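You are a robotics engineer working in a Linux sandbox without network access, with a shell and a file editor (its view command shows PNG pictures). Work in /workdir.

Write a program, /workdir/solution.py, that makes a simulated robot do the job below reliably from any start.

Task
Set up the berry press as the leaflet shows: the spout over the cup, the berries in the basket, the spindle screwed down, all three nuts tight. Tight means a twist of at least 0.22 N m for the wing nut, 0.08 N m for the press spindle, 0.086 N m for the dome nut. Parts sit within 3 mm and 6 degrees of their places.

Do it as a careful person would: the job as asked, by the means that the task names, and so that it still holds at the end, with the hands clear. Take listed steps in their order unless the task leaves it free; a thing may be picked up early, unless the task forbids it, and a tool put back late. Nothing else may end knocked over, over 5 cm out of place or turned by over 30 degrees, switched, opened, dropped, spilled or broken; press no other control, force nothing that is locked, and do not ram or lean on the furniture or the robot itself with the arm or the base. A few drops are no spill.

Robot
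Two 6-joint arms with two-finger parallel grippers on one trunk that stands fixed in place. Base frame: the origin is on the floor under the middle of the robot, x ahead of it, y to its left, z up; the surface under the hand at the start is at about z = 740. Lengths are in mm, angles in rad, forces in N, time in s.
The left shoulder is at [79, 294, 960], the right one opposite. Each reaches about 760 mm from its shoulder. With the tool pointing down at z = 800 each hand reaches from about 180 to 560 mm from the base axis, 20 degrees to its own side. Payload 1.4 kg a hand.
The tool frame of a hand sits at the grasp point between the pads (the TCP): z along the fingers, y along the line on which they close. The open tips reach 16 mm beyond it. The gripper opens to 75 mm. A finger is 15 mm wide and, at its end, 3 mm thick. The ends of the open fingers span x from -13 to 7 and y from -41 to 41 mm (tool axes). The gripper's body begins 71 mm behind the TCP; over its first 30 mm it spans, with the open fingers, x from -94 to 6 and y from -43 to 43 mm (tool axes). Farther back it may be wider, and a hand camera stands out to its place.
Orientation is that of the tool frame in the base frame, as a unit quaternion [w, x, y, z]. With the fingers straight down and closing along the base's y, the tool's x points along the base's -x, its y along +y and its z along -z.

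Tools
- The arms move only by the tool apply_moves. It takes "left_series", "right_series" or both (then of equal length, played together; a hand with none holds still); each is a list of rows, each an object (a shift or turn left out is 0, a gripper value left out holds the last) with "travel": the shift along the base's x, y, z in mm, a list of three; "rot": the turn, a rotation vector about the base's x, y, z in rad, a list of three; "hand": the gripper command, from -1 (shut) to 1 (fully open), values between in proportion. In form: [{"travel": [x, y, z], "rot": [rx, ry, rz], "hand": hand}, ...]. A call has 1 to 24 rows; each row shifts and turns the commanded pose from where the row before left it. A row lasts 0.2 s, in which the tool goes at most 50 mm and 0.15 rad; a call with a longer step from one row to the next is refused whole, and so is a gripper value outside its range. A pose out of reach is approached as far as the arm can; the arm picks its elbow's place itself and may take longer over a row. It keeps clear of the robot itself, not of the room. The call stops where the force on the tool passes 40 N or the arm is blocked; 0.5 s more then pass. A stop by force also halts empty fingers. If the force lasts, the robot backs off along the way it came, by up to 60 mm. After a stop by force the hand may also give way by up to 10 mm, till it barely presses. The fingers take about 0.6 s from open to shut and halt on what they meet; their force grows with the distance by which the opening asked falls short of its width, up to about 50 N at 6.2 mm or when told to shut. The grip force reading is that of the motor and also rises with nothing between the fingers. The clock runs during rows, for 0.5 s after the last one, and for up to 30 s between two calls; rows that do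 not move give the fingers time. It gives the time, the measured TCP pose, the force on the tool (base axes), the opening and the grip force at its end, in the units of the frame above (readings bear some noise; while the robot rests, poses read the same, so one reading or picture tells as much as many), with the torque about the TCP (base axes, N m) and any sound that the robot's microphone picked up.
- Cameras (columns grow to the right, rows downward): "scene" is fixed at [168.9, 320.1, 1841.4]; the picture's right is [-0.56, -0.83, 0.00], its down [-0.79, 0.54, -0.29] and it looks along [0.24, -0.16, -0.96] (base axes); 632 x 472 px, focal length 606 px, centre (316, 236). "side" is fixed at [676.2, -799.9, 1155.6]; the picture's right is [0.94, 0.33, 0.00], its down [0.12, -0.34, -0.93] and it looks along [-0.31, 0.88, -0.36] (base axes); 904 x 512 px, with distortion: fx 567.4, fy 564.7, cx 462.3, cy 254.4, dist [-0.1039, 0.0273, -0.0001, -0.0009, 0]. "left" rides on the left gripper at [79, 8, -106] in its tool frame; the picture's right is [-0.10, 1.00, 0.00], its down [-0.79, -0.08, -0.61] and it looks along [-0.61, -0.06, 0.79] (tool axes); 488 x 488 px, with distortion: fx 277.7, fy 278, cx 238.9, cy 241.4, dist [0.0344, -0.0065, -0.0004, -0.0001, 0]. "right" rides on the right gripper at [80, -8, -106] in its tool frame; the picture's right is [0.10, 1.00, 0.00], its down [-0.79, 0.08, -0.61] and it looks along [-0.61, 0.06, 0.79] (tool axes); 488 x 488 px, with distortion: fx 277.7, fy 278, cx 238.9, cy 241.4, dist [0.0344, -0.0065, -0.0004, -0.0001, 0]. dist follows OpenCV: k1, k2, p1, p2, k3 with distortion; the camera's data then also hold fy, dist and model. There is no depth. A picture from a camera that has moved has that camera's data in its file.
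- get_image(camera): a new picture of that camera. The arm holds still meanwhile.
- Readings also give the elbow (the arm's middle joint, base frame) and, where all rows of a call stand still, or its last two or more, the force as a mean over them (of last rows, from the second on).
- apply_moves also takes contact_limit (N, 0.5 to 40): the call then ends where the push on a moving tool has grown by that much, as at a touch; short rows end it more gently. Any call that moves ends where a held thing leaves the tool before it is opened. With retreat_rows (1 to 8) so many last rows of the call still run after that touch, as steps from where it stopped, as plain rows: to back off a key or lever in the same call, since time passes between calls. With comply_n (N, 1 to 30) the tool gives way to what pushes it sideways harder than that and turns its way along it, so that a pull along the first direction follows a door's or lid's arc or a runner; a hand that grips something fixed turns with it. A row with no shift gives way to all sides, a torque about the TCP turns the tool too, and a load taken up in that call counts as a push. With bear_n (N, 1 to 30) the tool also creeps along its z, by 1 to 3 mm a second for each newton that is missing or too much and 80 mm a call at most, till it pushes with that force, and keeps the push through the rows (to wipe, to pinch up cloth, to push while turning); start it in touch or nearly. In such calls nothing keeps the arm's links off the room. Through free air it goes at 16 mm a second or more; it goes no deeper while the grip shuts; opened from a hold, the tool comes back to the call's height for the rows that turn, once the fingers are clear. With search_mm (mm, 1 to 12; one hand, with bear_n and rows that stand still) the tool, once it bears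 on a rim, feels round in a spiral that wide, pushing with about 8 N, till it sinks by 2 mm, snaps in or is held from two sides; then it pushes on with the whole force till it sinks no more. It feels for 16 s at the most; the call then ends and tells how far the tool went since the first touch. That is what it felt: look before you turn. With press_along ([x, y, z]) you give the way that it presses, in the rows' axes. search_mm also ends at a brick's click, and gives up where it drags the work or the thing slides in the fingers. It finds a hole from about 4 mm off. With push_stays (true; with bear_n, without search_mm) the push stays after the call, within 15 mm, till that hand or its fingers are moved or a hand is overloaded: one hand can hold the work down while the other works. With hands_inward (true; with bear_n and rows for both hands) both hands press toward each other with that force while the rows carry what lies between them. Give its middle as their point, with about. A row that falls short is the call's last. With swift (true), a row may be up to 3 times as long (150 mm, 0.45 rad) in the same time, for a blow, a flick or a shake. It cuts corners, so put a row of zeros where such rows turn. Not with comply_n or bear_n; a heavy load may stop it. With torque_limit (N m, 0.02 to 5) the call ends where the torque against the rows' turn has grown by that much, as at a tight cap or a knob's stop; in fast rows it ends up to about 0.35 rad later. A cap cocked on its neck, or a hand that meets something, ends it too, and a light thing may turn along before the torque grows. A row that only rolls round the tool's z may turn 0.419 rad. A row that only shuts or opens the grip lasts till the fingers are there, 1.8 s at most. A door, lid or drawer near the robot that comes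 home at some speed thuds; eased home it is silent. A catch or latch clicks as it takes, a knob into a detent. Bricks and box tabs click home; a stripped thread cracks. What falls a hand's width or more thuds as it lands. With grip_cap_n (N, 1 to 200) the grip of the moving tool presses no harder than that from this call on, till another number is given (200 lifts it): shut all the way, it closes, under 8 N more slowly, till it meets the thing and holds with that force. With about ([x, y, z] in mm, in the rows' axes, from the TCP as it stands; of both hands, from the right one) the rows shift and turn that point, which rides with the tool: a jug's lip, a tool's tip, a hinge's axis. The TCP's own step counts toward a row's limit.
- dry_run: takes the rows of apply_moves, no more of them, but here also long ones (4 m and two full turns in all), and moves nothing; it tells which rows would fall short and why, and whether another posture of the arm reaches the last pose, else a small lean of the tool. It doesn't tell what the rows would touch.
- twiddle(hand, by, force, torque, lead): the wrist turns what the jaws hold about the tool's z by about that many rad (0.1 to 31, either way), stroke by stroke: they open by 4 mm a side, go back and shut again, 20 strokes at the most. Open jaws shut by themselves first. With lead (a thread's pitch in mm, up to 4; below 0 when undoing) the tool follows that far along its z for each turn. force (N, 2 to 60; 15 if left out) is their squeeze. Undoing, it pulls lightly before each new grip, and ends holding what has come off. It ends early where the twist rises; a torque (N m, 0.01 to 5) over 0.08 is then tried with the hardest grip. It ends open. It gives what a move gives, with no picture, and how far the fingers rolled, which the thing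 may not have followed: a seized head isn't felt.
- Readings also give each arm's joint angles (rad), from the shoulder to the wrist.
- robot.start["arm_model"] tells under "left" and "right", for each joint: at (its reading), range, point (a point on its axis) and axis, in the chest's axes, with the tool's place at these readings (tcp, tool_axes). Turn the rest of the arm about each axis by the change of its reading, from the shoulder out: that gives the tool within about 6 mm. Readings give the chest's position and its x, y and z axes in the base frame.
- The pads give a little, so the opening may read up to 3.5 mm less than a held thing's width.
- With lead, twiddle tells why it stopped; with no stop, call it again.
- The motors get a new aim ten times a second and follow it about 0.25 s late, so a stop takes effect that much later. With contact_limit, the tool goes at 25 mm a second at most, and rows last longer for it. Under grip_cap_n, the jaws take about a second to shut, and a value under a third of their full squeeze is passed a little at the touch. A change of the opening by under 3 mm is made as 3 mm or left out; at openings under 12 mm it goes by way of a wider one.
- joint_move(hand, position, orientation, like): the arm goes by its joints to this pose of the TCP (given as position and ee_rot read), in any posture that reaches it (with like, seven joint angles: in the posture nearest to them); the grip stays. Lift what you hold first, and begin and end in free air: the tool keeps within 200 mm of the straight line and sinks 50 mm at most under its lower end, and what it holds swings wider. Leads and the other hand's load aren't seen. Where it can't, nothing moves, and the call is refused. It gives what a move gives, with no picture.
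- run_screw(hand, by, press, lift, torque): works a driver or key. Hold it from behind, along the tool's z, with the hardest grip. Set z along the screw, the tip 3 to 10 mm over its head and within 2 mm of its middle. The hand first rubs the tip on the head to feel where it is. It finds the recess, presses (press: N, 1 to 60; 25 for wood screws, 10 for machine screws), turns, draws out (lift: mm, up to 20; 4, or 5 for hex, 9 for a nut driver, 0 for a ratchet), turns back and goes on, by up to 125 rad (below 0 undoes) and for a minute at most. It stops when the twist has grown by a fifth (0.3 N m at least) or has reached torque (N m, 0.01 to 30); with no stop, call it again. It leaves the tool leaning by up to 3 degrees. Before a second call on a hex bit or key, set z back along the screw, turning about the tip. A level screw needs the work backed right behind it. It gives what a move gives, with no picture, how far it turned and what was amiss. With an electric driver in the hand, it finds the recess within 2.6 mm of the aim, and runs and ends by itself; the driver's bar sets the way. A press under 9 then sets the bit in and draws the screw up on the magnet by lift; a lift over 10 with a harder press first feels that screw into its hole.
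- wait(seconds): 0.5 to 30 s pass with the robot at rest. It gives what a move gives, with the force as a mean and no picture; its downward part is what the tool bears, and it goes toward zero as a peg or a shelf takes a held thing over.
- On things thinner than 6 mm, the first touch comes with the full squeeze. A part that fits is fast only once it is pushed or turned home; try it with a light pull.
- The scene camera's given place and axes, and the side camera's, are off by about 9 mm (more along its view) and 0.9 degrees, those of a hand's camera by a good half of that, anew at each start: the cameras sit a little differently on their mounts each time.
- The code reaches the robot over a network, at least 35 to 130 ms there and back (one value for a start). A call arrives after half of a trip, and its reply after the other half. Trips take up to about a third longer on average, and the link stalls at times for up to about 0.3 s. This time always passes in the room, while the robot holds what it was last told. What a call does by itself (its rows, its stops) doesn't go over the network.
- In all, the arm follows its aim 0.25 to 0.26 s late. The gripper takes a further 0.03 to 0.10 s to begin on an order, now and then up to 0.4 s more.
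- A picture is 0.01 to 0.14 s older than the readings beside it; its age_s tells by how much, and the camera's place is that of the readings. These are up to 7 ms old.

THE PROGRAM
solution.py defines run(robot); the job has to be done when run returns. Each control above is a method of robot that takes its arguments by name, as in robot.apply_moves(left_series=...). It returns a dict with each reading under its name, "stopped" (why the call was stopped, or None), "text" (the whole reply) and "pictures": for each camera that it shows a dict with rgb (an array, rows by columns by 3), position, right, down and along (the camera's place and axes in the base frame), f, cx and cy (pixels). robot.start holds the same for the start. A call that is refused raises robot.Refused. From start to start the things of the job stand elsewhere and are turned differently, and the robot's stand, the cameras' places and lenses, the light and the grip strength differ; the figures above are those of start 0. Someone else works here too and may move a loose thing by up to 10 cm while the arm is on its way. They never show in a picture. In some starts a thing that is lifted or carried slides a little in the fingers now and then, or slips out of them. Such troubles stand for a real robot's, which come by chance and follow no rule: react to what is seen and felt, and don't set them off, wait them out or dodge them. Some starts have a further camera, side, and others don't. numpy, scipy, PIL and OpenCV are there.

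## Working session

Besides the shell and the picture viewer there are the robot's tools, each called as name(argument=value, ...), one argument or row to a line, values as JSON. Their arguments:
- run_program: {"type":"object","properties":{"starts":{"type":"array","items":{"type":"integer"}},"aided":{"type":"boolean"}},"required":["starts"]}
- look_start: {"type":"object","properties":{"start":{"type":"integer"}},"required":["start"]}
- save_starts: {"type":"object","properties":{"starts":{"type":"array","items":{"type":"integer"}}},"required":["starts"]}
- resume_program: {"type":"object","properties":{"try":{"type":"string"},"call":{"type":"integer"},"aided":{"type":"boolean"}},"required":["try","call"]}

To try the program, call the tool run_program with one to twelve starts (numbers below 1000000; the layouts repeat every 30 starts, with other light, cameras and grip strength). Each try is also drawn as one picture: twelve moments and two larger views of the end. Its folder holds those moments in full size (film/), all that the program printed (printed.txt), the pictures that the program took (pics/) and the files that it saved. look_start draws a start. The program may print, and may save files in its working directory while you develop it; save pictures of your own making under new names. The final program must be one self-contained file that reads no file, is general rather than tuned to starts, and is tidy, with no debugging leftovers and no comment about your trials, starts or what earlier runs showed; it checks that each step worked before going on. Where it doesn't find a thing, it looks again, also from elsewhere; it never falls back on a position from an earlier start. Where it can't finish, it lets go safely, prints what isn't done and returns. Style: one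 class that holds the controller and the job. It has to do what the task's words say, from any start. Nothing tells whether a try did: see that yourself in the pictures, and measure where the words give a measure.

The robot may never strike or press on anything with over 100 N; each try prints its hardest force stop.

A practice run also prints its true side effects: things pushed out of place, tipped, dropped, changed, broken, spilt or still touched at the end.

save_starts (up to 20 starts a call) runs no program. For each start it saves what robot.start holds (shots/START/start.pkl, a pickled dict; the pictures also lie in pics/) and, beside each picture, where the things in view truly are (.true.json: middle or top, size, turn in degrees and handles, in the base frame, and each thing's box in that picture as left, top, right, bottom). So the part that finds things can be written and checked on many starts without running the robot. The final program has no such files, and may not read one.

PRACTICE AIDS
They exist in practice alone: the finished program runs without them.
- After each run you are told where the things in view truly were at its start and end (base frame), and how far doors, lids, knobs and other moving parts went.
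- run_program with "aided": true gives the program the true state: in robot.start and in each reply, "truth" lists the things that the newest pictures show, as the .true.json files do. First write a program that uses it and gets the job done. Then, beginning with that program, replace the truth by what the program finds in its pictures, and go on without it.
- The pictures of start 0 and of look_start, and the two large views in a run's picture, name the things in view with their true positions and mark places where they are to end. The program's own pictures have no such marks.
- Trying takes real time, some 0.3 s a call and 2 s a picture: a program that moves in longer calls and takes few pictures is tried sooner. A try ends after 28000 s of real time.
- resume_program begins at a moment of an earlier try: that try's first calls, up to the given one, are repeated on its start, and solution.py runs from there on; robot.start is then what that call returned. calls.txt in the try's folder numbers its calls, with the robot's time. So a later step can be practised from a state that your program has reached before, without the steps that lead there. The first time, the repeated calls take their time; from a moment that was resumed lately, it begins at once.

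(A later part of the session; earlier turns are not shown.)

View /workdir/tmp/a.jpg

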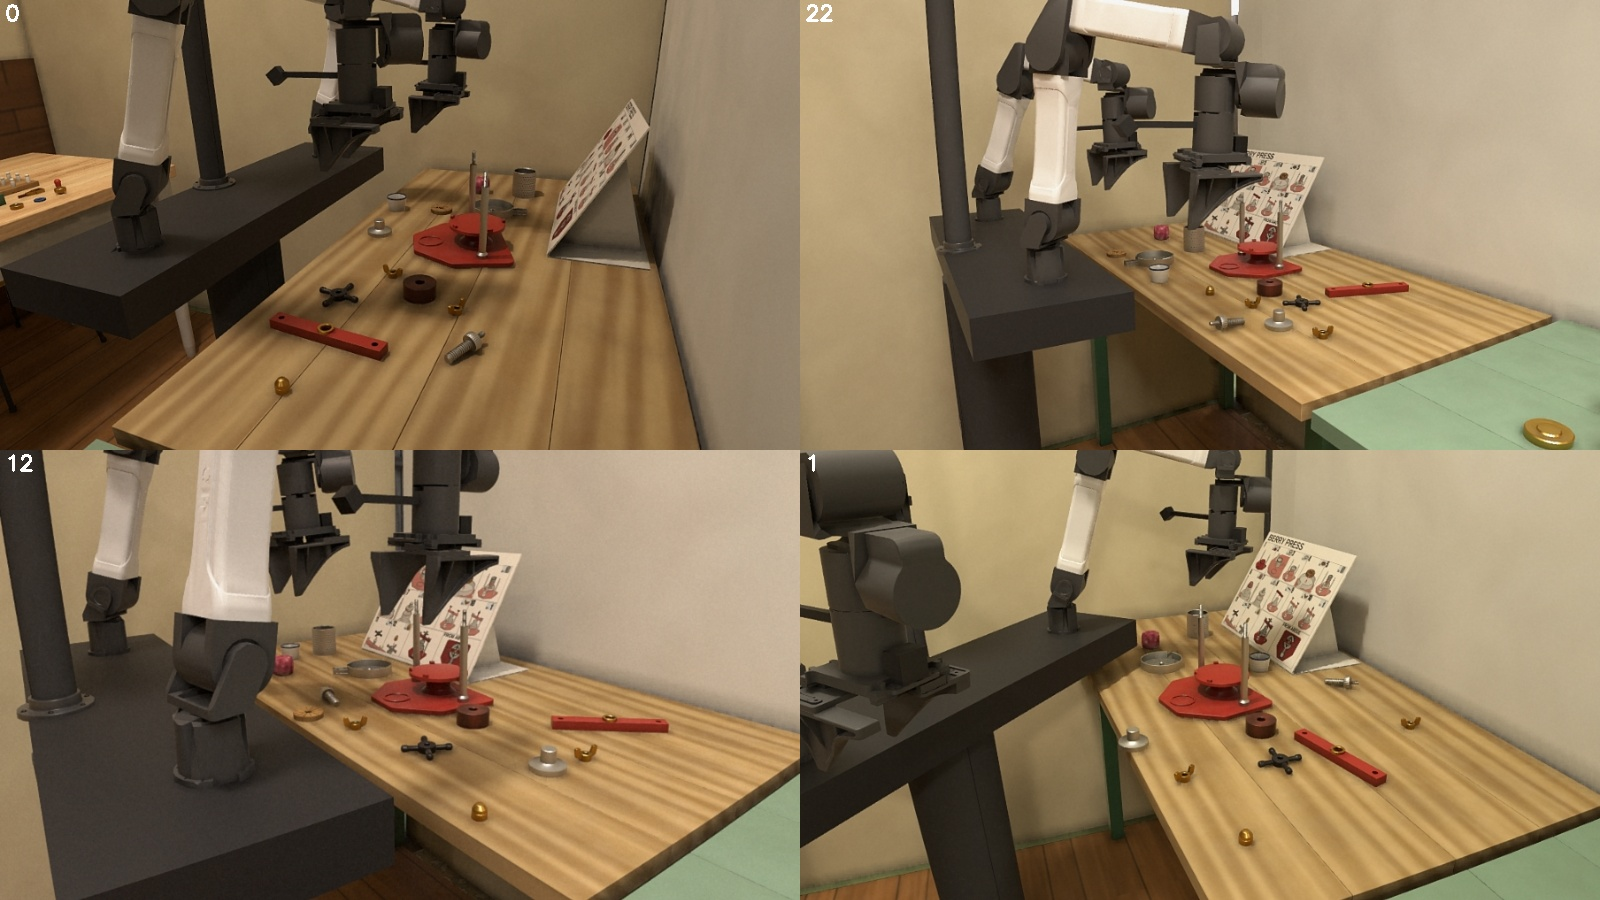

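```bash
cd /workdir && wc -l src/*.py dev/*.py
```

```text
   233 src/p1_geometry.py
   176 src/p2_models.py
   127 src/p3_vision.py
   128 src/p4_arm.py
   240 src/p5_control.py
   192 src/p6_plan.py
   211 src/p7_handle.py
   110 src/p8_screw.py
   123 src/p9_drag.py
    48 src/pb_job.py
     7 dev/build.py
    59 dev/cal_finger.py
    27 dev/cal_frame.py
    64 dev/cal_parts.py
  1588 dev/core.py
    67 dev/ex.py
   175 dev/geo.py
   103 dev/hooks.py
    20 dev/mount.py
    13 dev/ovs.py
     9 dev/sheet.py
    32 dev/t_a.py
     9 dev/t_b.py
    45 dev/t_drag.py
    22 dev/t_drag2.py
    17 dev/t_dry.py
    13 dev/t_env.py
    31 dev/t_sysid.py
    24 dev/vis.py
  3913 total
```

```bash
cd /workdir && cat src/p1_geometry.py src/p2_models.py
```

```text
"""Sets up the berry press as its leaflet shows.

Every part is found by fitting its known edges to the pictures. The same fits calibrate the
hand cameras and the arms' joint readings, and steer each part onto its seat. The frame is
drawn within reach first, and parts that no hand can take straight to it are handed on by
way of the table. Lengths are in mm, angles in rad; poses are 4 x 4 matrices.
"""
from collections import namedtuple
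from itertools import product

import cv2
import numpy as np
from numpy.linalg import inv, norm
from scipy.spatial import ConvexHull

PI = np.pi
DEG = PI / 180
UP = np.array([0.0, 0.0, 1.0])
DOWN = np.diag([-1.0, 1.0, -1.0])
TABLE = 740.0
STAND = np.array([163.0, 432.0, 848.0])


# ---------------------------------------------------------------- poses

def rot_x(a):
    c, s = np.cos(a), np.sin(a)
    return np.array([[1, 0, 0], [0, c, -s], [0, s, c]])


def rot_y(a):
    c, s = np.cos(a), np.sin(a)
    return np.array([[c, 0, s], [0, 1, 0], [-s, 0, c]])


def rot_z(a):
    c, s = np.cos(a), np.sin(a)
    return np.array([[c, -s, 0], [s, c, 0], [0, 0, 1]])


def rot_exp(vector):
    return cv2.Rodrigues(np.array(vector, float))[0]


def rot_log(R):
    v = np.array([R[2, 1] - R[1, 2], R[0, 2] - R[2, 0], R[1, 0] - R[0, 1]]) / 2
    s, c = norm(v), (np.trace(R) - 1) / 2
    if s < 1e-6:
        return v if c > 0 else cv2.Rodrigues(np.ascontiguousarray(R))[0].ravel()
    return v * np.arctan2(s, c) / s


def rot_nearest(M):
    u, _, v = np.linalg.svd(M)
    return u @ v


def pose(R=None, p=(0, 0, 0)):
    T = np.eye(4)
    if R is not None:
        T[:3, :3] = R
    T[:3, 3] = p
    return T


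def flat(x, y, yaw=0.0, z=TABLE):
    """The pose of something that stands upright."""
    return pose(rot_z(yaw), (x, y, z))


def apply(T, points):
    return np.asarray(points, float) @ T[:3, :3].T + T[:3, 3]


def shifted(T, d):
    T = T.copy()
    T[..., :3, 3] += d
    return T


def nudged(T, x):
    """T shifted by x[:3] and turned by x[3:] about its own origin, along the outer axes."""
    return pose(rot_exp(x[3:]) @ T[:3, :3], T[:3, 3] + x[:3])


def offset(T, T0):
    """The x for which nudged(T0, x) is T."""
    return np.concatenate([T[:3, 3] - T0[:3, 3], rot_log(T[:3, :3] @ T0[:3, :3].T)])


def turned(T, centre, vector):
    R = rot_exp(vector)
    return pose(R @ T[:3, :3], centre + R @ (T[:3, 3] - centre))


def unit(v):
    return v / max(norm(v), 1e-9)


def wrap(a, period=2 * PI):
    return (a + period / 2) % period - period / 2


def yaw_of(T):
    return np.arctan2(T[1, 0], T[0, 0])


def lean_of(T):
    return np.arccos(np.clip(T[2, 2], -1, 1))


def aim(heading, tilt=0.0, roll=0.0):
    """A tool that points down, leans its tips toward the heading and rolls about itself."""
    return rot_z(heading) @ rot_y(-tilt) @ rot_z(roll) @ DOWN


# ---------------------------------------------------------------- solids with visible edges

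class Lathe:
    """A solid of revolution. Its profile is a list of (r, z, weight of the circle there)."""

    def __init__(self, profile, T=None, outline=1.0, step=2.0):
        self.profile = np.array(profile, float)
        self.T = pose() if T is None else T
        self.back = inv(self.T)
        self.outline, self.step = outline, step
        self.circles = [np.zeros((0, 7))]
        for r, z, weight in self.profile:
            if r > 0 and weight > 0:
                n = int(np.clip(2 * PI * r / step, 16, 90))
                c, s = np.cos(np.arange(n) * 2 * PI / n), np.sin(np.arange(n) * 2 * PI / n)
                self.circles.append(np.stack([r * c, r * s, z + 0 * c, -s, c, 0 * c, weight + 0 * c], 1))

    def edges(self, eye):
        """Rows of point, tangent and weight along the circles and the outline."""
        e = apply(self.back, eye)
        rows = list(self.circles)
        for (r0, z0, _), (r1, z1, _) in zip(self.profile, self.profile[1:]):
            if z1 - z0 > 0.9 and self.outline:
                c = (r0 + (r1 - r0) * (e[2] - z0) / (z1 - z0)) / (np.hypot(e[0], e[1]) + 1e-9)
                for side in (1, -1) if abs(c) < 1 else ():
                    u = rot_z(np.arctan2(e[1], e[0]) + side * np.arccos(c))[:, 0]
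                    rows.append(line(u * r0 + z0 * UP, u * r1 + z1 * UP, self.outline, self.step))
        rows = np.vstack(rows)
        return np.hstack([apply(self.T, rows[:, :3]), rows[:, 3:6] @ self.T[:3, :3].T, rows[:, 6:]])

    def hides(self, points, eye):
        points = apply(self.back, points)
        rays = apply(self.back, eye) - points
        length = norm(rays, axis=1)
        (x, y, z), (dx, dy, dz) = points.T, rays.T / length
        hit = np.zeros(len(points), bool)
        with np.errstate(all="ignore"):
            for (r0, z0, _), (r1, z1, _) in zip(self.profile, self.profile[1:]):
                if z0 == z1:
                    t = (z0 - z) / dz
                    r = np.hypot(x + t * dx, y + t * dy)
                    hit |= (t > 0.3) & (t < length) & ((r - r0) * (r - r1) <= 0)
                    continue
                k = (r1 - r0) / (z1 - z0)
                r, dr = r0 + k * (z - z0), k * dz
                a, b = dx * dx + dy * dy - dr * dr, x * dx + y * dy - r * dr
                root = np.sqrt(b * b - a * (x * x + y * y - r * r))
                for t in ((-b - root) / a, (-b + root) / a):
                    h = z + t * dz
                    hit |= (t > 0.3) & (t < length) & ((h - z0) * (h - z1) <= 0)
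        return hit

    def distance(self, points):
        x, y, z = apply(self.back, points).T
        spans = np.diff(self.profile[:, :2], axis=0)
        d = np.stack([np.hypot(x, y), z], 1)[:, None] - self.profile[:-1, :2]
        along = np.clip((d * spans).sum(2) / (spans ** 2).sum(1), 0, 1)
        return norm(d - along[..., None] * spans, axis=2).min(1, initial=1e3)


class Hull:
    """A convex solid, with the rows of its visible edges."""

    def __init__(self, corners, lines=()):
        self.faces = np.unique(ConvexHull(np.array(corners, float)).equations.round(7), axis=0)
        self.rows = np.vstack([np.zeros((0, 7)), *lines])

    def edges(self, eye):
        return self.rows

    def hides(self, points, eye):
        rays = eye - points
        length = norm(rays, axis=1)
        slope = rays / length[:, None] @ self.faces[:, :3].T + 1e-12
        t = (-0.02 - points @ self.faces[:, :3].T - self.faces[:, 3]) / slope
        leave = np.minimum(np.where(slope > 0, t, 1e9).min(1), length)
        return leave - np.maximum(np.where(slope < 0, t, 0).max(1), 0) > 0.2

    def distance(self, points):
        return (points @ self.faces[:, :3].T + self.faces[:, 3]).max(1)


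def line(a, b, weight, step, trim=0.0):
    u, length = unit(b - a), norm(b - a) - 2 * trim
    n = int(length / step + 1.4)
    points = a + (trim + (np.arange(n)[:, None] + 0.5) * length / n) * u
    return np.hstack([points, np.tile([*u, weight], (n, 1))])


def prism(polygon, z0, z1, weights, T=None, step=2.0, trim=0.0):
    """weights: of the lower, the upper and the upright edges."""
    low, high = (apply(pose() if T is None else T, [(x, y, z) for x, y in polygon]) for z in (z0, z1))
    pairs = (zip(low, np.roll(low, 1, 0)), zip(high, np.roll(high, 1, 0)), zip(low, high))
    lines = [line(a, b, w, step, trim) for w, group in zip(weights, pairs) if w for a, b in group]
    return Hull(np.vstack([low, high]), lines)


def box(x0, x1, y0, y1):
    return [(x0, y0), (x1, y0), (x1, y1), (x0, y1)]


def hidden(solids, points, eye):
    hit = np.zeros(len(points), bool)
    for solid in solids:
        hit |= solid.hides(points, eye)
    return hit


def planar(numbers):
    """Complex numbers as points of the plane."""
    return np.stack([numbers.real, numbers.imag], -1)


def outside(corners, points):
    """How far points of the plane lie outside the convex outline with these corners."""
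    sides = ConvexHull(corners).equations
    return (points @ sides[:, :2].T + sides[:, 2]).max(-1)

# ---------------------------------------------------------------- the parts and the fingers
# Each part has its origin at the middle of its underside. The frame's origin lies under the
# press axis, with the posts along x and the cup toward -y.

POST_X, POST_TOP, SHOULDER, PLATTER, RING_Y = 80.0, 180.6, 152.7, 52.3, -92.8
BASE_PLATE = [(-104.5, 59.7), (-104.5, -60), (-40, -127.5), (40, -127.5), (104.5, -60), (104.5, 59.7)]

SOLIDS = {
    "frame": [
        prism(BASE_PLATE, 3.5, 12, (0.3, 1, 0), step=4, trim=12),
        Lathe([(22.6, 15.5, 0.5), (22.6, 12, 0.3)], pose(p=(0, RING_Y, 0)), 0, 3),
        Lathe([(25, 12, 0), (25, 45.4, 0), (56.7, 45.4, 0.5), (56.7, PLATTER, 1), (0, PLATTER, 0)], outline=0),
        *[Lathe([(11, 12, 0), (11, 20.6, 0.5), (6.9, 25.4, 0.3), (6.9, SHOULDER, 1), (3.9, SHOULDER, 0.3),
                 (3.9, POST_TOP, 1), (0, POST_TOP, 0)], pose(p=(x, 0, 0)), step=2.5) for x in (-POST_X, POST_X)]],
    "cup": [Lathe([(0, 0, 0), (20.7, 0, 0.5), (22.5, 30.5, 0), (23.9, 31.5, 0.7), (23.9, 33, 0.7),
                   (21.5, 33.1, 1), (18.5, 3, 0.3), (0, 3, 0)])],
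    "pan": [
        Lathe([(0, 0, 0), (49.3, 0, 0.5), (50, 20, 1), (46.9, 20, 1), (46.9, 4.2, 0.5), (3.7, 4.2, 0.5),
               (3.7, 11, 1), (0, 11, 0)], step=2.5),
        prism(box(-7.7, 7.7, -81.5, -50), 2, 12, (0.5, 1, 0), step=1.5)],
    "disc": [Lathe([(5.3, 0, 0.3), (26.5, 0, 0.6), (26.5, 9.2, 1), (5.3, 9.2, 1.5), (5.3, 0, 0)])],
    "basket": [Lathe([(27.1, 0, 0.3), (30, 0, 0.6), (30, 67, 1), (27.1, 67, 1), (27.1, 0, 0)])],
    "berries": [Lathe([(0, 0, 0), (19, 0, 0.7), (23, 9, 0), (23, 24, 0), (20, 37, 0.3), (0, 41, 0)])],
    "plate": [Lathe([(0, 0, 0), (26.5, 0, 0.5), (26.5, 9, 1), (10, 9.9, 0.6), (10, 32, 1), (0, 32, 0)])],
    "yoke": [
        prism(box(-93.7, 93.7, -11.9, 11.9), 0, 15.5, (0.7, 1, 0.5), step=2.5, trim=1),
        Lathe([(11.9, 15.5, 0.6), (11.9, 20.2, 1), (7.4, 20.2, 1), (7.4, 15.5, 0)], step=1.5),
        *[Lathe([(4.7, 15.6, 1.5)], pose(p=(x, 0, 0))) for x in (-POST_X, POST_X)]],
    "wing": [
        Lathe([(0, 0, 0), (9, 0, 0.7), (9.2, 10.3, 1), (4.4, 10.3, 1), (4.4, 2, 0), (0, 2, 0)], step=1.5),
        *[prism([(8 * s, 2.4), (18.2 * s, 7.6), (20.6 * s, 18.8), (13.5 * s, 21.3), (8.3 * s, 11)], -2, 2,
                (1, 1, 1), pose(rot_x(PI / 2)), 1.5) for s in (-1, 1)]],
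    "spindle": [Lathe([(0, 0, 0), (5.3, 0, 1), (6.8, 1.5, 0), (6.8, 44.2, 0.3), (13.1, 44.2, 1), (13.1, 56.1, 1),
                       (3.8, 56.1, 0.3), (3.8, 74, 1), (0, 74, 0)], step=1.5)],
    "handle": [
        Lathe([(4.4, 0, 0.5), (13.9, 0, 1), (13.9, 10, 0.6), (4.4, 10, 1), (4.4, 0, 0)], step=1.5),
        *[Lathe([(3.8, 13, 0), (3.85, 27.1, 0), (5.1, 30.1, 0), (5.1, 36.6, 0), (2.7, 38.5, 0.7), (0, 39, 0)],
                pose(rot_z(k * PI / 2) @ rot_y(PI / 2), (0, 0, 5.2)), step=1.5) for k in range(4)]],
    "dome": [Lathe([(0, 0, 0), (9.5, 0, 1), (9.5, 7.9, 0.5), (9.05, 8.9, 0), (9.05, 12, 0.3), (6.9, 16, 0.3),
                    (4.6, 19.1, 0.3), (0, 19.1, 0)], step=1.2)],
    "leaflet": [prism([(-96, 0), (97, 0), (60, 265), (50, 265)], -210, 210, (1, 1, 1), pose(rot_z(PI / 2) @ rot_x(PI / 2)), 12)],
    "holder": [Lathe([(0, 0, 0), (28, 0, 0.6), (28, 25.8, 1), (7.8, 25.8, 1), (7.8, 4, 0.2), (0, 4, 0)])],
}

# Sections of a finger in the tool frame: z and thickness at its front, x, y and z of its back edge.
FINGER = [(15, 2.95, 5.1, 0.06, 15), (8, 4.27, -3.5, 0.04, 14.42), (-2, 6.0, -10.56, 0.15, 7.37),
          (-12, 7.85, -16.35, 0.19, 1.09), (-28, 14.51, -24.57, 0.78, -7.79),
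          (-44, 21.21, -32.81, 1.35, -16.75), (-56, 26.01, -40.34, 1.82, -25.32)]
RAIL = Hull([(x, y, z) for x in (-94, 9) for y in (-110, 110) for z in (-100, -55)])


def finger_solids(gap, pad=0.0):
    """Both fingers at this opening; with pad, widened by that much to mask what lies near them."""
    solids = []
    for s in (-1, 1):
        cuts = [np.array([(7.09, s * (gap / 2 + thick + pad), z + pad), (xb, s * (gap / 2 + yb - pad), zb + pad),
                          (7.09, s * (gap / 2 + 0.39 - 0.06 * z - pad), z + pad)]) for z, thick, xb, yb, zb in FINGER]
        if pad:
            cuts.append(cuts[-1] + [(0, 0, -2), (-30, 0, -32), (0, 0, -2)])
            solids += [Hull(np.vstack(cuts[:4])), Hull(np.vstack(cuts[3:]))]
            continue
        for a, b in zip(cuts, cuts[1:]):
            lines = [line(p, q, w, 1.5) for p, q, w in zip(a, b, (1, 1, 0.3))]
            solids.append(Hull(np.vstack([a, b]), lines + [line(a[0], a[2], 3, 1.5)] * (a is cuts[0])))
    return solids


def pinch(point, heading, tilt, depth):
    """The tool's pose that has the middle of the pads at point, and the tips depth below it."""
    R = aim(0, tilt)
    ahead, _, height = R @ np.transpose([(7.1, 0, -20), (7.1, 0, 15.3), (-3.5, 0, 14.4), (-11, 0, 7), (-11, 0, -20)])
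    tip = height.argmin()
    level = height[tip] + depth
    middle = np.mean([np.interp(level, height[tip::way], ahead[tip::way]) for way in (1, -1)])
    return pose(rot_z(heading), point) @ pose(R, (-middle, 0, -level))


class Grip:
    """A way to pinch a part as it lies on the table.

    The pads go to one of the points, at one of the headings and tilts (in degrees), and the tips reach
    depth below it; grounded tips then rest on something. The hand comes in open by width + spare.
    """

    def __init__(self, points, headings, depth, width, spare=22, squeeze=200, grounded=True,
                 tilts=(-25, -12, 0, 15, 25, 35, 42, 48, 52)):
        self.width, self.spare, self.squeeze, self.grounded = width, spare, squeeze, grounded
        self.height, self.open = points[0][2], min(width + spare, 75)
        self.pinches = np.array([pinch(point, np.arctan2(point[1], point[0]) * (width == 3) + heading * DEG, tilt * DEG, depth)
                                 for point in points for heading in headings for tilt in tilts])
        self.grasps = None

    def fits(self, gap):
        """Whether the fingers, shut to this opening, have the part between them."""
        return max(self.width - 5, 0.8) < gap < self.width + 4


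FAR = dict(grounded=False, tilts=(25, 40, 48, 53, 57, 60))
RIM = [48.5 * rot_z(a * DEG)[:, 0] + 14 * UP for a in range(-45, 226, 15)]
COLLAR = 12.5

# For each part: how many turns leave it alike, its weight, the grip that sets it in its place,
# and shallow or askew grips that only serve to bring it nearer.
HANDLING = {
    "cup": (24, 0.5, Grip([(0, 0, 22)], [0], 13, 44, 20, 25, False)),
    "pan": (1, 2.1, Grip(RIM, [-90, 90], 7.5, 3, grounded=False)),
    "disc": (24, 0.2, Grip([(0, 0, 5.5)], [0], 5.5, 53, 20)),
    "basket": (24, 1.5, Grip([(0, 0, 50)], [0], 13, 60, 15, 25, False)),
    "berries": (24, 0.4, Grip([(0, 0, 29)], [0], 6, 46, 24, 5, False)),
    "plate": (24, 0.7, Grip([(0, 0, 21)], [0], 11.5, 20, 18), Grip([(0, 0, 27)], [0], 7, 20, **FAR)),
    "yoke": (2, 4.6, Grip([(x, 0, 9) for x in (0, -30, 30, -60, 60, -84, 84)], [0], 9, 24),
             Grip([(0, 0, 18.5)], range(45, 136, 9), 3, 24, 14, tilts=FAR["tilts"])),
    "wing": (2, 0.2, Grip([(0, 0, 5.5)], [0], 5.5, 18.4), Grip([(0, 0, 5.5)], [-36, -18, 18, 36], 5.5, 18.4, 26),
             Grip([(-16.5, 0, 16)], range(-30, 31, 10), 4, 4, **FAR)),
    "spindle": (24, 1.0, Grip([(COLLAR, 0, 12)], [0, 180], 12, 26, tilts=(-36, -25, -12, 0, 15, 30, 42, 48, 52)),
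                Grip([(COLLAR, 0, 12)], [-22, 22, 158, 202], 12, 26, 28),
                Grip([(COLLAR - 1.3, 0, 23)], [*range(-120, -59, 10), *range(60, 121, 10)], 3, 12, **FAR)),
    "handle": (4, 0.5, Grip([(0, 0, 5.5)], [45], 5.5, 27.8, 18)),
    "dome": (24, 0.2, Grip([(0, 0, 6)], [0], 6, 19)),
}

# The leaflet's steps: the part that each one sits on and its place from there, the heights above
# that place at which it enters and at which it is let go, and how far it may lie aside.
Step = namedtuple("Step", "on place entry release play")
STEPS = {
    "cup": Step(None, (0, RING_Y, 12), 3.5, 0, 1.5),
    "pan": Step(None, (0, 0, PLATTER), 6.3, 0, 1.5),
    "disc": Step("pan", (0, 0, 4), 6.8, 0, 1.5),
    "basket": Step("disc", (0, 0, 0), 9.2, 0, 1.5),
    "berries": Step("basket", (0, 0, 9.2), 58, 34, 5),
    "plate": Step("basket", (0, 0, 50.5), 16.5, 0, 1.5),
    "yoke": Step(None, (0, 0, SHOULDER), POST_TOP - SHOULDER, 0, 1.5),
    "wing 1": Step(None, (-POST_X, 0, SHOULDER + 15.5), 12.4, 7.8, 1.5),
    "wing 2": Step(None, (POST_X, 0, SHOULDER + 15.5), 12.4, 7.8, 1.5),
    "spindle": Step("yoke", (0, 0, -12), 32.2, 24.3, 1.5),
    "handle": Step("spindle", (0, 0, 56.1), 17.9, 0, 1.5),
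    "dome": Step("spindle", (0, 0, 66.9), 7.1, 7.1, 1.5),
}

# A thread's pitch, the twist that makes it tight, the height on the part at which the fingers
# turn it, and the opening at which they go round it.
Thread = namedtuple("Thread", "pitch tight grip open")
THREADS = {"wing": Thread(1.25, 0.22, 7, 50), "spindle": Thread(6.0, 0.08, 48, 40), "dome": Thread(1.25, 0.086, 6, 33)}
RESTS = {"spindle": pose(rot_y(81.6 * DEG), (-37, 0, 6.5))}


class Part:
    """A thing on the table. It lies at spot (x, y, yaw), sits at seat in the frame, or is in a hand."""

    def __init__(self, name, slot):
        self.name, self.kind, self.slot = name, name.split()[0], slot
        self.solids, self.rest = SOLIDS[self.kind], RESTS.get(self.kind, pose())
        self.step, self.enough = STEPS.get(name), {"berries": 0.2, "spindle": 0.25}.get(name, 0.33)
        self.spot = self.seat = None
        self.points = np.vstack([solid.edges(np.array([900.0, 300, 0]))[:, :3] for solid in self.solids])
        self.cloud = self.points[::len(self.points) // 90 + 1]
        self.size = norm(self.points, axis=1).max()
        self.top = apply(self.rest, self.points)[:, 2].max()
        self.turns, self.weight, *self.grips = HANDLING.get(self.kind, (24 if name == "holder" else 1, 0))
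        self.grip = self.grips[0] if self.grips else None
        self.yaws = 1 if self.kind in RESTS else self.turns
        for grip in self.grips:
            n = self.turns if grip is self.grip else self.yaws
            grip.grasps = np.array([pose(rot_z(2 * PI * k / n)) for k in range(n)]) @ (inv(self.rest) @ grip.pinches)[:, None]

    def footprint(self, T):
        """Evenly spaced points round the outline that the part has from above at the pose T."""
        corners = cv2.convexHull(apply(T, self.points)[:, :2].astype(np.float32))[:, 0] @ (1, 1j)
        corners = np.append(corners, corners[0])
        marks = np.append(0, np.cumsum(np.abs(np.diff(corners))))
        return planar(np.interp(np.linspace(0, marks[-1], int(marks[-1] / 25) + 9)[1:], marks, corners))

    def lift(self, grip):
        """How far above its hold the hand hovers on the table."""
        return max(45.0, self.top - grip.height + 35)
```

```bash
cd /workdir && cat src/p3_vision.py src/p4_arm.py
```

```text
# ---------------------------------------------------------------- pictures

class View:
    """A picture with the pose of its camera, and the means to fit known solids to it."""

    def __init__(self, picture, T=None):
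        axes = np.stack([picture["right"], picture["down"], picture["along"]], 1)
        self.T = pose(rot_nearest(axes), picture["position"]) if T is None else T
        self.focal = np.array([picture["f"], picture.get("fy", picture["f"])])
        self.centre = np.array([picture["cx"], picture["cy"]])
        self.dist = np.array(picture.get("dist", np.zeros(5)), float)
        self.rgb = np.asarray(picture["rgb"])
        self.smooth = cv2.GaussianBlur(self.rgb.astype(np.float32), (0, 0), 0.6)
        self.blockers = []
        self.strengths = None

    def project(self, points):
        local = (np.asarray(points, float) - self.T[:3, 3]) @ self.T[:3, :3]
        depth = np.maximum(local[..., 2], 1e-3)
        x, y = local[..., 0] / depth, local[..., 1] / depth
        r = np.minimum(x * x + y * y, 3)
        k1, k2, p1, p2, k3 = self.dist
        g = 1 + r * (k1 + r * (k2 + r * k3))
        u, v = x * g + 2 * p1 * x * y + p2 * (r + 2 * x * x), y * g + p1 * (r + 2 * y * y) + 2 * p2 * x * y
        return np.stack([u, v], -1) * self.focal + self.centre

    def inside(self, pixels, margin=3):
        return ((pixels > margin) & (pixels < np.array(self.rgb.shape[1::-1]) - 1 - margin)).all(-1)

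    def samples(self, solids, T, others=()):
        """The visible edge points of solids at T: points, pixels, normals in the picture, weights."""
        eye = self.T[:3, 3]
        local_eye = apply(inv(T), eye)
        rows = np.vstack([solid.edges(local_eye) for solid in solids])
        points = apply(T, rows[:, :3])
        pixels = self.project(points)
        seen = self.inside(pixels) & ((points - eye) @ self.T[:3, 2] > 15)
        for group, place in [(solids, T), *self.blockers, *others]:
            back = inv(place)
            seen[seen] = ~hidden(group, apply(back, points[seen]), apply(back, eye))
        rows, pixels = rows[seen], pixels[seen]
        tangent = self.project(apply(T, rows[:, :3] + 0.2 * rows[:, 3:6])) - pixels
        length = norm(tangent, axis=1) + 1e-9
        normals = np.stack([tangent[:, 1], -tangent[:, 0]], 1) / length[:, None]
        return points[seen], pixels, normals, rows[:, 6] * np.minimum(5 * length, 1)

    def nearest_edges(self, pixels, normals, spread):
        """For each pixel, how far along its normal the likeliest edge lies, and how clear it is."""
        reach = np.ceil(2.2 * spread)
        steps = np.arange(-reach - 0.5, reach + 0.6, 0.5)
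        colour = 0
        for aside in (-1.2, 0, 1.2):
            grid = pixels[:, None] + steps[:, None] * normals[:, None] + aside * (normals[:, None, ::-1] * (-1, 1))
            colour = colour + cv2.remap(self.smooth, grid.astype(np.float32), None, cv2.INTER_LINEAR,
                                        borderMode=cv2.BORDER_REPLICATE) / 3
        slope = (colour[:, 2:] - colour[:, :-2]) / (colour.mean(1, keepdims=True) + 15)
        grey = slope.mean(2, keepdims=True)
        g = np.sqrt(grey[..., 0] ** 2 + 3 * ((slope - grey) ** 2).sum(2))
        left, mid, right, steps = g[:, :-2], g[:, 1:-1], g[:, 2:], steps[2:-2]
        peak = mid * ((mid >= left) & (mid > right))
        best = np.arange(len(g)), (peak / (peak + 0.12) * np.exp(-0.5 * (steps / spread) ** 2)).argmax(1)
        bend = np.minimum(left[best] - 2 * mid[best] + right[best], -1e-6)
        distance = steps[best[1]] + 0.25 * np.clip((left[best] - right[best]) / bend, -1, 1)
        return distance, peak[best] ** 2 / (peak[best] ** 2 + 0.07 ** 2)

    def fit(self, solids, T, mean, covariance, others=(), spreads=(3, 2, 1.5, 1.2, 1, 1)):
        """Refines the pose T, given the covariance of its offset from mean.

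        Returns the pose, the covariance that is left, and the share of the visible edges that was
        found. Edges may all seem a little too far out or in, which is allowed for as a seventh unknown.
        """
        prior = np.zeros((7, 7))
        prior[:6, :6], prior[6, 6] = inv(covariance), 1 / 0.15 ** 2
        for spread in spreads:
            points, pixels, normals, weights = self.samples(solids, T, others)
            if len(points) < 12:
                return T, covariance, 0.0
            distance, clear = self.nearest_edges(pixels, normals, spread)
            G = np.stack([((self.project(points + 0.01 * e) - pixels) * normals).sum(1) * 100 for e in np.eye(3)], 1)
            outward = pixels - pixels.mean(0)
            swell = (outward * normals).sum(1) / norm(outward, axis=1).mean()
            J = np.column_stack([G, np.cross(points - T[:3, 3], G), swell])
            x, x0 = np.zeros(7), np.append(offset(T, mean), 0)
            for _ in range(5):
                trust = weights * clear / (1 + (2 * (distance - J @ x) / spread) ** 2) ** 1.5 / spread ** 2
                left = inv(J.T * trust @ J + prior)
                x = left @ (J.T * trust @ distance - prior @ x0)
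            T = nudged(T, x[:6])
        found = weights * clear * np.exp(-0.5 * ((distance - J @ x) / 0.8) ** 2)
        return T, left[:6, :6], found.sum() / weights.sum()

    def edge_strengths(self):
        """How clear an edge lies at each pixel, for each of twelve directions of its normal."""
        if self.strengths is None:
            image = cv2.GaussianBlur(self.smooth, (0, 0), 0.5)
            level = cv2.GaussianBlur(image, (0, 0), 3) + 15
            slopes = [cv2.Sobel(image, cv2.CV_32F, dx, 1 - dx, scale=1 / 8) / level for dx in (1, 0)]
            greys = [s.mean(2, keepdims=True) for s in slopes]
            gx, gy = (np.concatenate([g, 1.73 * (s - g)], 2) for s, g in zip(slopes, greys))
            xx, yy, xy = (gx * gx).sum(2), (gy * gy).sum(2), (gx * gy).sum(2)
            turns = [(float(np.cos(a)), float(np.sin(a))) for a in np.arange(12) * PI / 12]
            across = [np.sqrt(np.maximum(c * c * xx + s * s * yy + 2 * c * s * xy, 0)) for c, s in turns]
            clean = [np.maximum(across[k] - 1.5 * across[k - 6], 0) for k in range(12)]
            self.strengths = np.stack([cv2.GaussianBlur(g / (g + 0.04), (0, 0), 1.0) for g in clean])
        return self.strengths

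    def search(self, solids, poses, shifts, others=(), most=160):
        """The best of the shifts for each of the poses, as (score, pose), the best first."""
        strengths, found = self.edge_strengths(), []
        for T in poses:
            points, _, normals, weights = self.samples(solids, T, others)
            if len(points) < 12:
                continue
            some = np.linspace(0, len(points) - 1, min(most, len(points))).astype(int)
            bins = np.rint(np.arctan2(normals[some, 1], normals[some, 0]) * 12 / PI).astype(int) % 12
            pixels = np.rint(self.project(points[some] + shifts[:, None])).astype(int)
            u, v = (np.clip(pixels[..., i], 0, strengths.shape[2 - i] - 1) for i in (0, 1))
            scores = strengths[bins, v, u] @ weights[some] / (weights[some].sum() + 5)
            found.append((scores.max(), shifted(T, shifts[scores.argmax()])))
        return sorted(found, key=lambda item: -item[0])


def disc_of_shifts(radius, step, heights=(0,)):
    ticks = np.arange(-(radius // step), radius // step + 1) * step
    return np.array([(x, y, z) for x in ticks for y in ticks for z in heights if np.hypot(x, y) <= radius], float)



# ---------------------------------------------------------------- an arm

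JOINT_LOW = np.array([-2.58, -1.53, 0.33, -1.535, 0.04, -2.059])
JOINT_HIGH = np.array([3.01, 2.05, 2.9, 1.535, 3.1, 2.059])
WRIST_TO_TCP = np.array([-44.0, 0.0, -166.3])
UPPER_ARM, FOREARM = 264.0, np.array([245.0, 0.0, 60.0])
STIFFNESS = np.array([80.0, 80.0, 80.0, 10.0, 10.0, 10.0]) * 1000
FRICTION = np.array([4.2, 6.5, 7.5, 6.8, 7, 6.2]) / 1000
PLAY = np.array([0.1, 0.1, 0.15, 0.2, 0.2, 0.2]) * DEG
ERROR_MEAN = np.array([0, 0, 0, 0, 0, 0, 0.6, 0, 0, 0]) * DEG
ERROR_SPREAD = np.array([1.5, 1.0, 1.0, 1.8, 2.5, 3.0, 0.4, 0.4, 0.4, 0.3]) * DEG
BODY = np.array([(-44, 0, -125, 37), (-44, 0, -166, 38), (50, 0, -118, 10), (20, 0, -122, 10),
                 *[(x, y, z, 10) for x, z in ((87, -114), (72, -119)) for y in (-12, 12)],
                 *[(x, y, -86, 15) for x in (-80, -56, -32, -8) for y in (-29, 0, 29)]], float)
FINGER_BALLS = np.array([(x, r - 0.3, z, r)
                         for z, r in ((13, 2.4), (7, 2.7), (0, 3.2), (-8, 4), (-17, 5), (-28, 7.5), (-42, 10.5), (-60, 13))
                         for x in np.linspace(7 - r, 1.4 * r - 3.5 - 0.95 * (14.5 - z), 2 if z > 10 else 4)])


def hand_balls(gap):
    """Balls (x, y, z, r) in the tool frame that cover the gripper, its camera and its fingers."""
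    finger = FINGER_BALLS + (0, gap / 2, 0, 0)
    return np.vstack([BODY, finger, finger * (1, -1, 1, 1)])


def moved_balls(T, balls):
    return np.column_stack([apply(T, balls[:, :3]), balls[:, 3]])


class Arm:
    """What is known of one arm: its kinematics, the errors of its readings, its camera and its load.

    A "reading" is a set of joint angles as the motors count them; a pose is where the tool truly is.
    """

    def __init__(self, name, slot):
        self.name, self.slot = name, slot
        s = self.side = 1 if name == "left" else -1
        self.base = np.array([60.0, 300.0 * s, 960.0])
        axes = [(-0.0975 * s, 0.9952, 0), (-0.7869, -0.0771 * s, -0.6123), (-0.6094, -0.0597 * s, 0.7906)]
        self.mount = pose(rot_nearest(np.transpose(axes)), (79.6, 7.9 * s, -106.5))
        self.errors = ERROR_MEAN.copy()
        self.q = self.command = None
        self.gap, self.calls = 75.0, 0
        self.load = self.load_pose = self.load_guess = self.grip = None

    def chain(self, q):
        """The tool's pose by the readings, and balls that cover the arm."""
        R = rot_z(-self.side * q[0])
        shoulder = self.base + 20 * R[:, 0]
        elbow = shoulder + R @ rot_y(q[1])[:, 2] * UPPER_ARM
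        wrist = elbow + R @ rot_y(q[1] + q[2] - PI / 2) @ FOREARM
        R = R @ rot_y(q[1] + q[2] + q[3] - PI)
        knuckle = wrist - 74 * R[:, 2]
        centres = [*np.linspace(shoulder, elbow, 6)[2:], *np.linspace(elbow, wrist, 6)[1:], knuckle + 45 * R[:, 0]]
        R = R @ rot_x(self.side * (q[4] - PI / 2)) @ rot_z(self.side * q[5])
        return pose(R @ DOWN, knuckle + R @ WRIST_TO_TCP), np.column_stack([centres, np.full(10, 42.0)])

    def forward(self, q):
        return self.chain(q)[0]

    def inverse(self, T):
        """The readings for one or many tool poses. Out of reach, the elbow's lies beyond its limit."""
        R = T[..., :3, :3] * (-1, 1, -1)
        x, y, z = np.moveaxis(T[..., :3, 3] - R @ WRIST_TO_TCP - self.base, -1, 0)
        heading = np.arctan2(y, x)
        c, s = np.cos(heading)[..., None], np.sin(heading)[..., None]
        ahead, aside = c * R[..., 0, :] + s * R[..., 1, :], c * R[..., 1, :] - s * R[..., 0, :]
        pitch = np.arctan2(ahead[..., 2], R[..., 2, 2])
        swing, roll = np.arcsin(np.clip(-aside[..., 2], -1, 1)), np.arctan2(aside[..., 0], aside[..., 1])
        r, z, length = np.hypot(x, y) - 20 + 74 * np.sin(pitch), z + 74 * np.cos(pitch), norm(FOREARM)
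        bend = np.arccos(np.clip((r * r + z * z - UPPER_ARM ** 2 - length ** 2) / (2 * UPPER_ARM * length), -1, 1))
        q2 = np.arctan2(r, z) - np.arctan2(length * np.sin(bend), UPPER_ARM + length * np.cos(bend))
        q3 = bend + np.arctan2(FOREARM[2], FOREARM[0])
        side = self.side
        return np.stack([-side * heading, q2, q3, pitch - q2 - q3 + PI, PI / 2 + side * swing, side * roll], -1)

    @staticmethod
    def levers(q):
        """How much gravity bends each of the four middle joints."""
        elbow, hand = np.sin(q[..., 1] + q[..., 2] - 0.24), np.sin(q[..., 1] + q[..., 2] + q[..., 3])
        return np.stack([0.65 * np.sin(q[..., 1]) + 0.45 * elbow + 0.15 * hand, elbow + 0.35 * hand, hand,
                         np.cos(q[..., 4])], -1)

    def friction(self, q):
        """How far each moving joint trails its command."""
        return FRICTION + (0, 0.008 * abs(self.levers(q)[0]), 0, 0, 0, 0)

    def error(self, q):
        """True minus read joint angles: fixed offsets, and sag."""
        error = np.zeros_like(q) + self.errors[:6]
        error[..., 1:5] += self.errors[6:] * self.levers(q)
        return error

    def tool(self, q=None):
        q = self.q if q is None else q
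        return self.forward(q + self.error(q))

    def solve(self, T):
        """The readings at which the tool truly has the pose T."""
        q = self.inverse(T)
        return q - self.error(q - self.error(q))

    def slack(self, T):
        """How far the joint nearest to its limit is from it, with the tool at T."""
        q = self.solve(T)
        slack = np.minimum(q - JOINT_LOW, JOINT_HIGH - q).min(-1)
        return np.where(self.inverse(T)[..., 2] < 0.3, -1, slack)

    def bearing(self, p):
        return np.arctan2(p[1] - self.base[1], p[0] - self.base[0])

    def distance(self, p):
        return np.hypot(p[0] - self.base[0], p[1] - self.base[1])

    def jacobian(self, q, point=None):
        """Shift and turn, for each joint, of the tool or of a point that rides with it."""
        T = self.forward(q)
        J = np.stack([offset(self.forward(q + 1e-5 * e), T) * 1e5 for e in np.eye(6)], 1)
        if point is not None:
            J[:3] += np.cross(J[3:].T, point - T[:3, 3]).T
        return J

    def push(self, q, force):
        """How far the commands have to lead the joints for the tool to push with this force."""
        return self.jacobian(q)[:3].T @ force / STIFFNESS if np.any(force) else 0
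```

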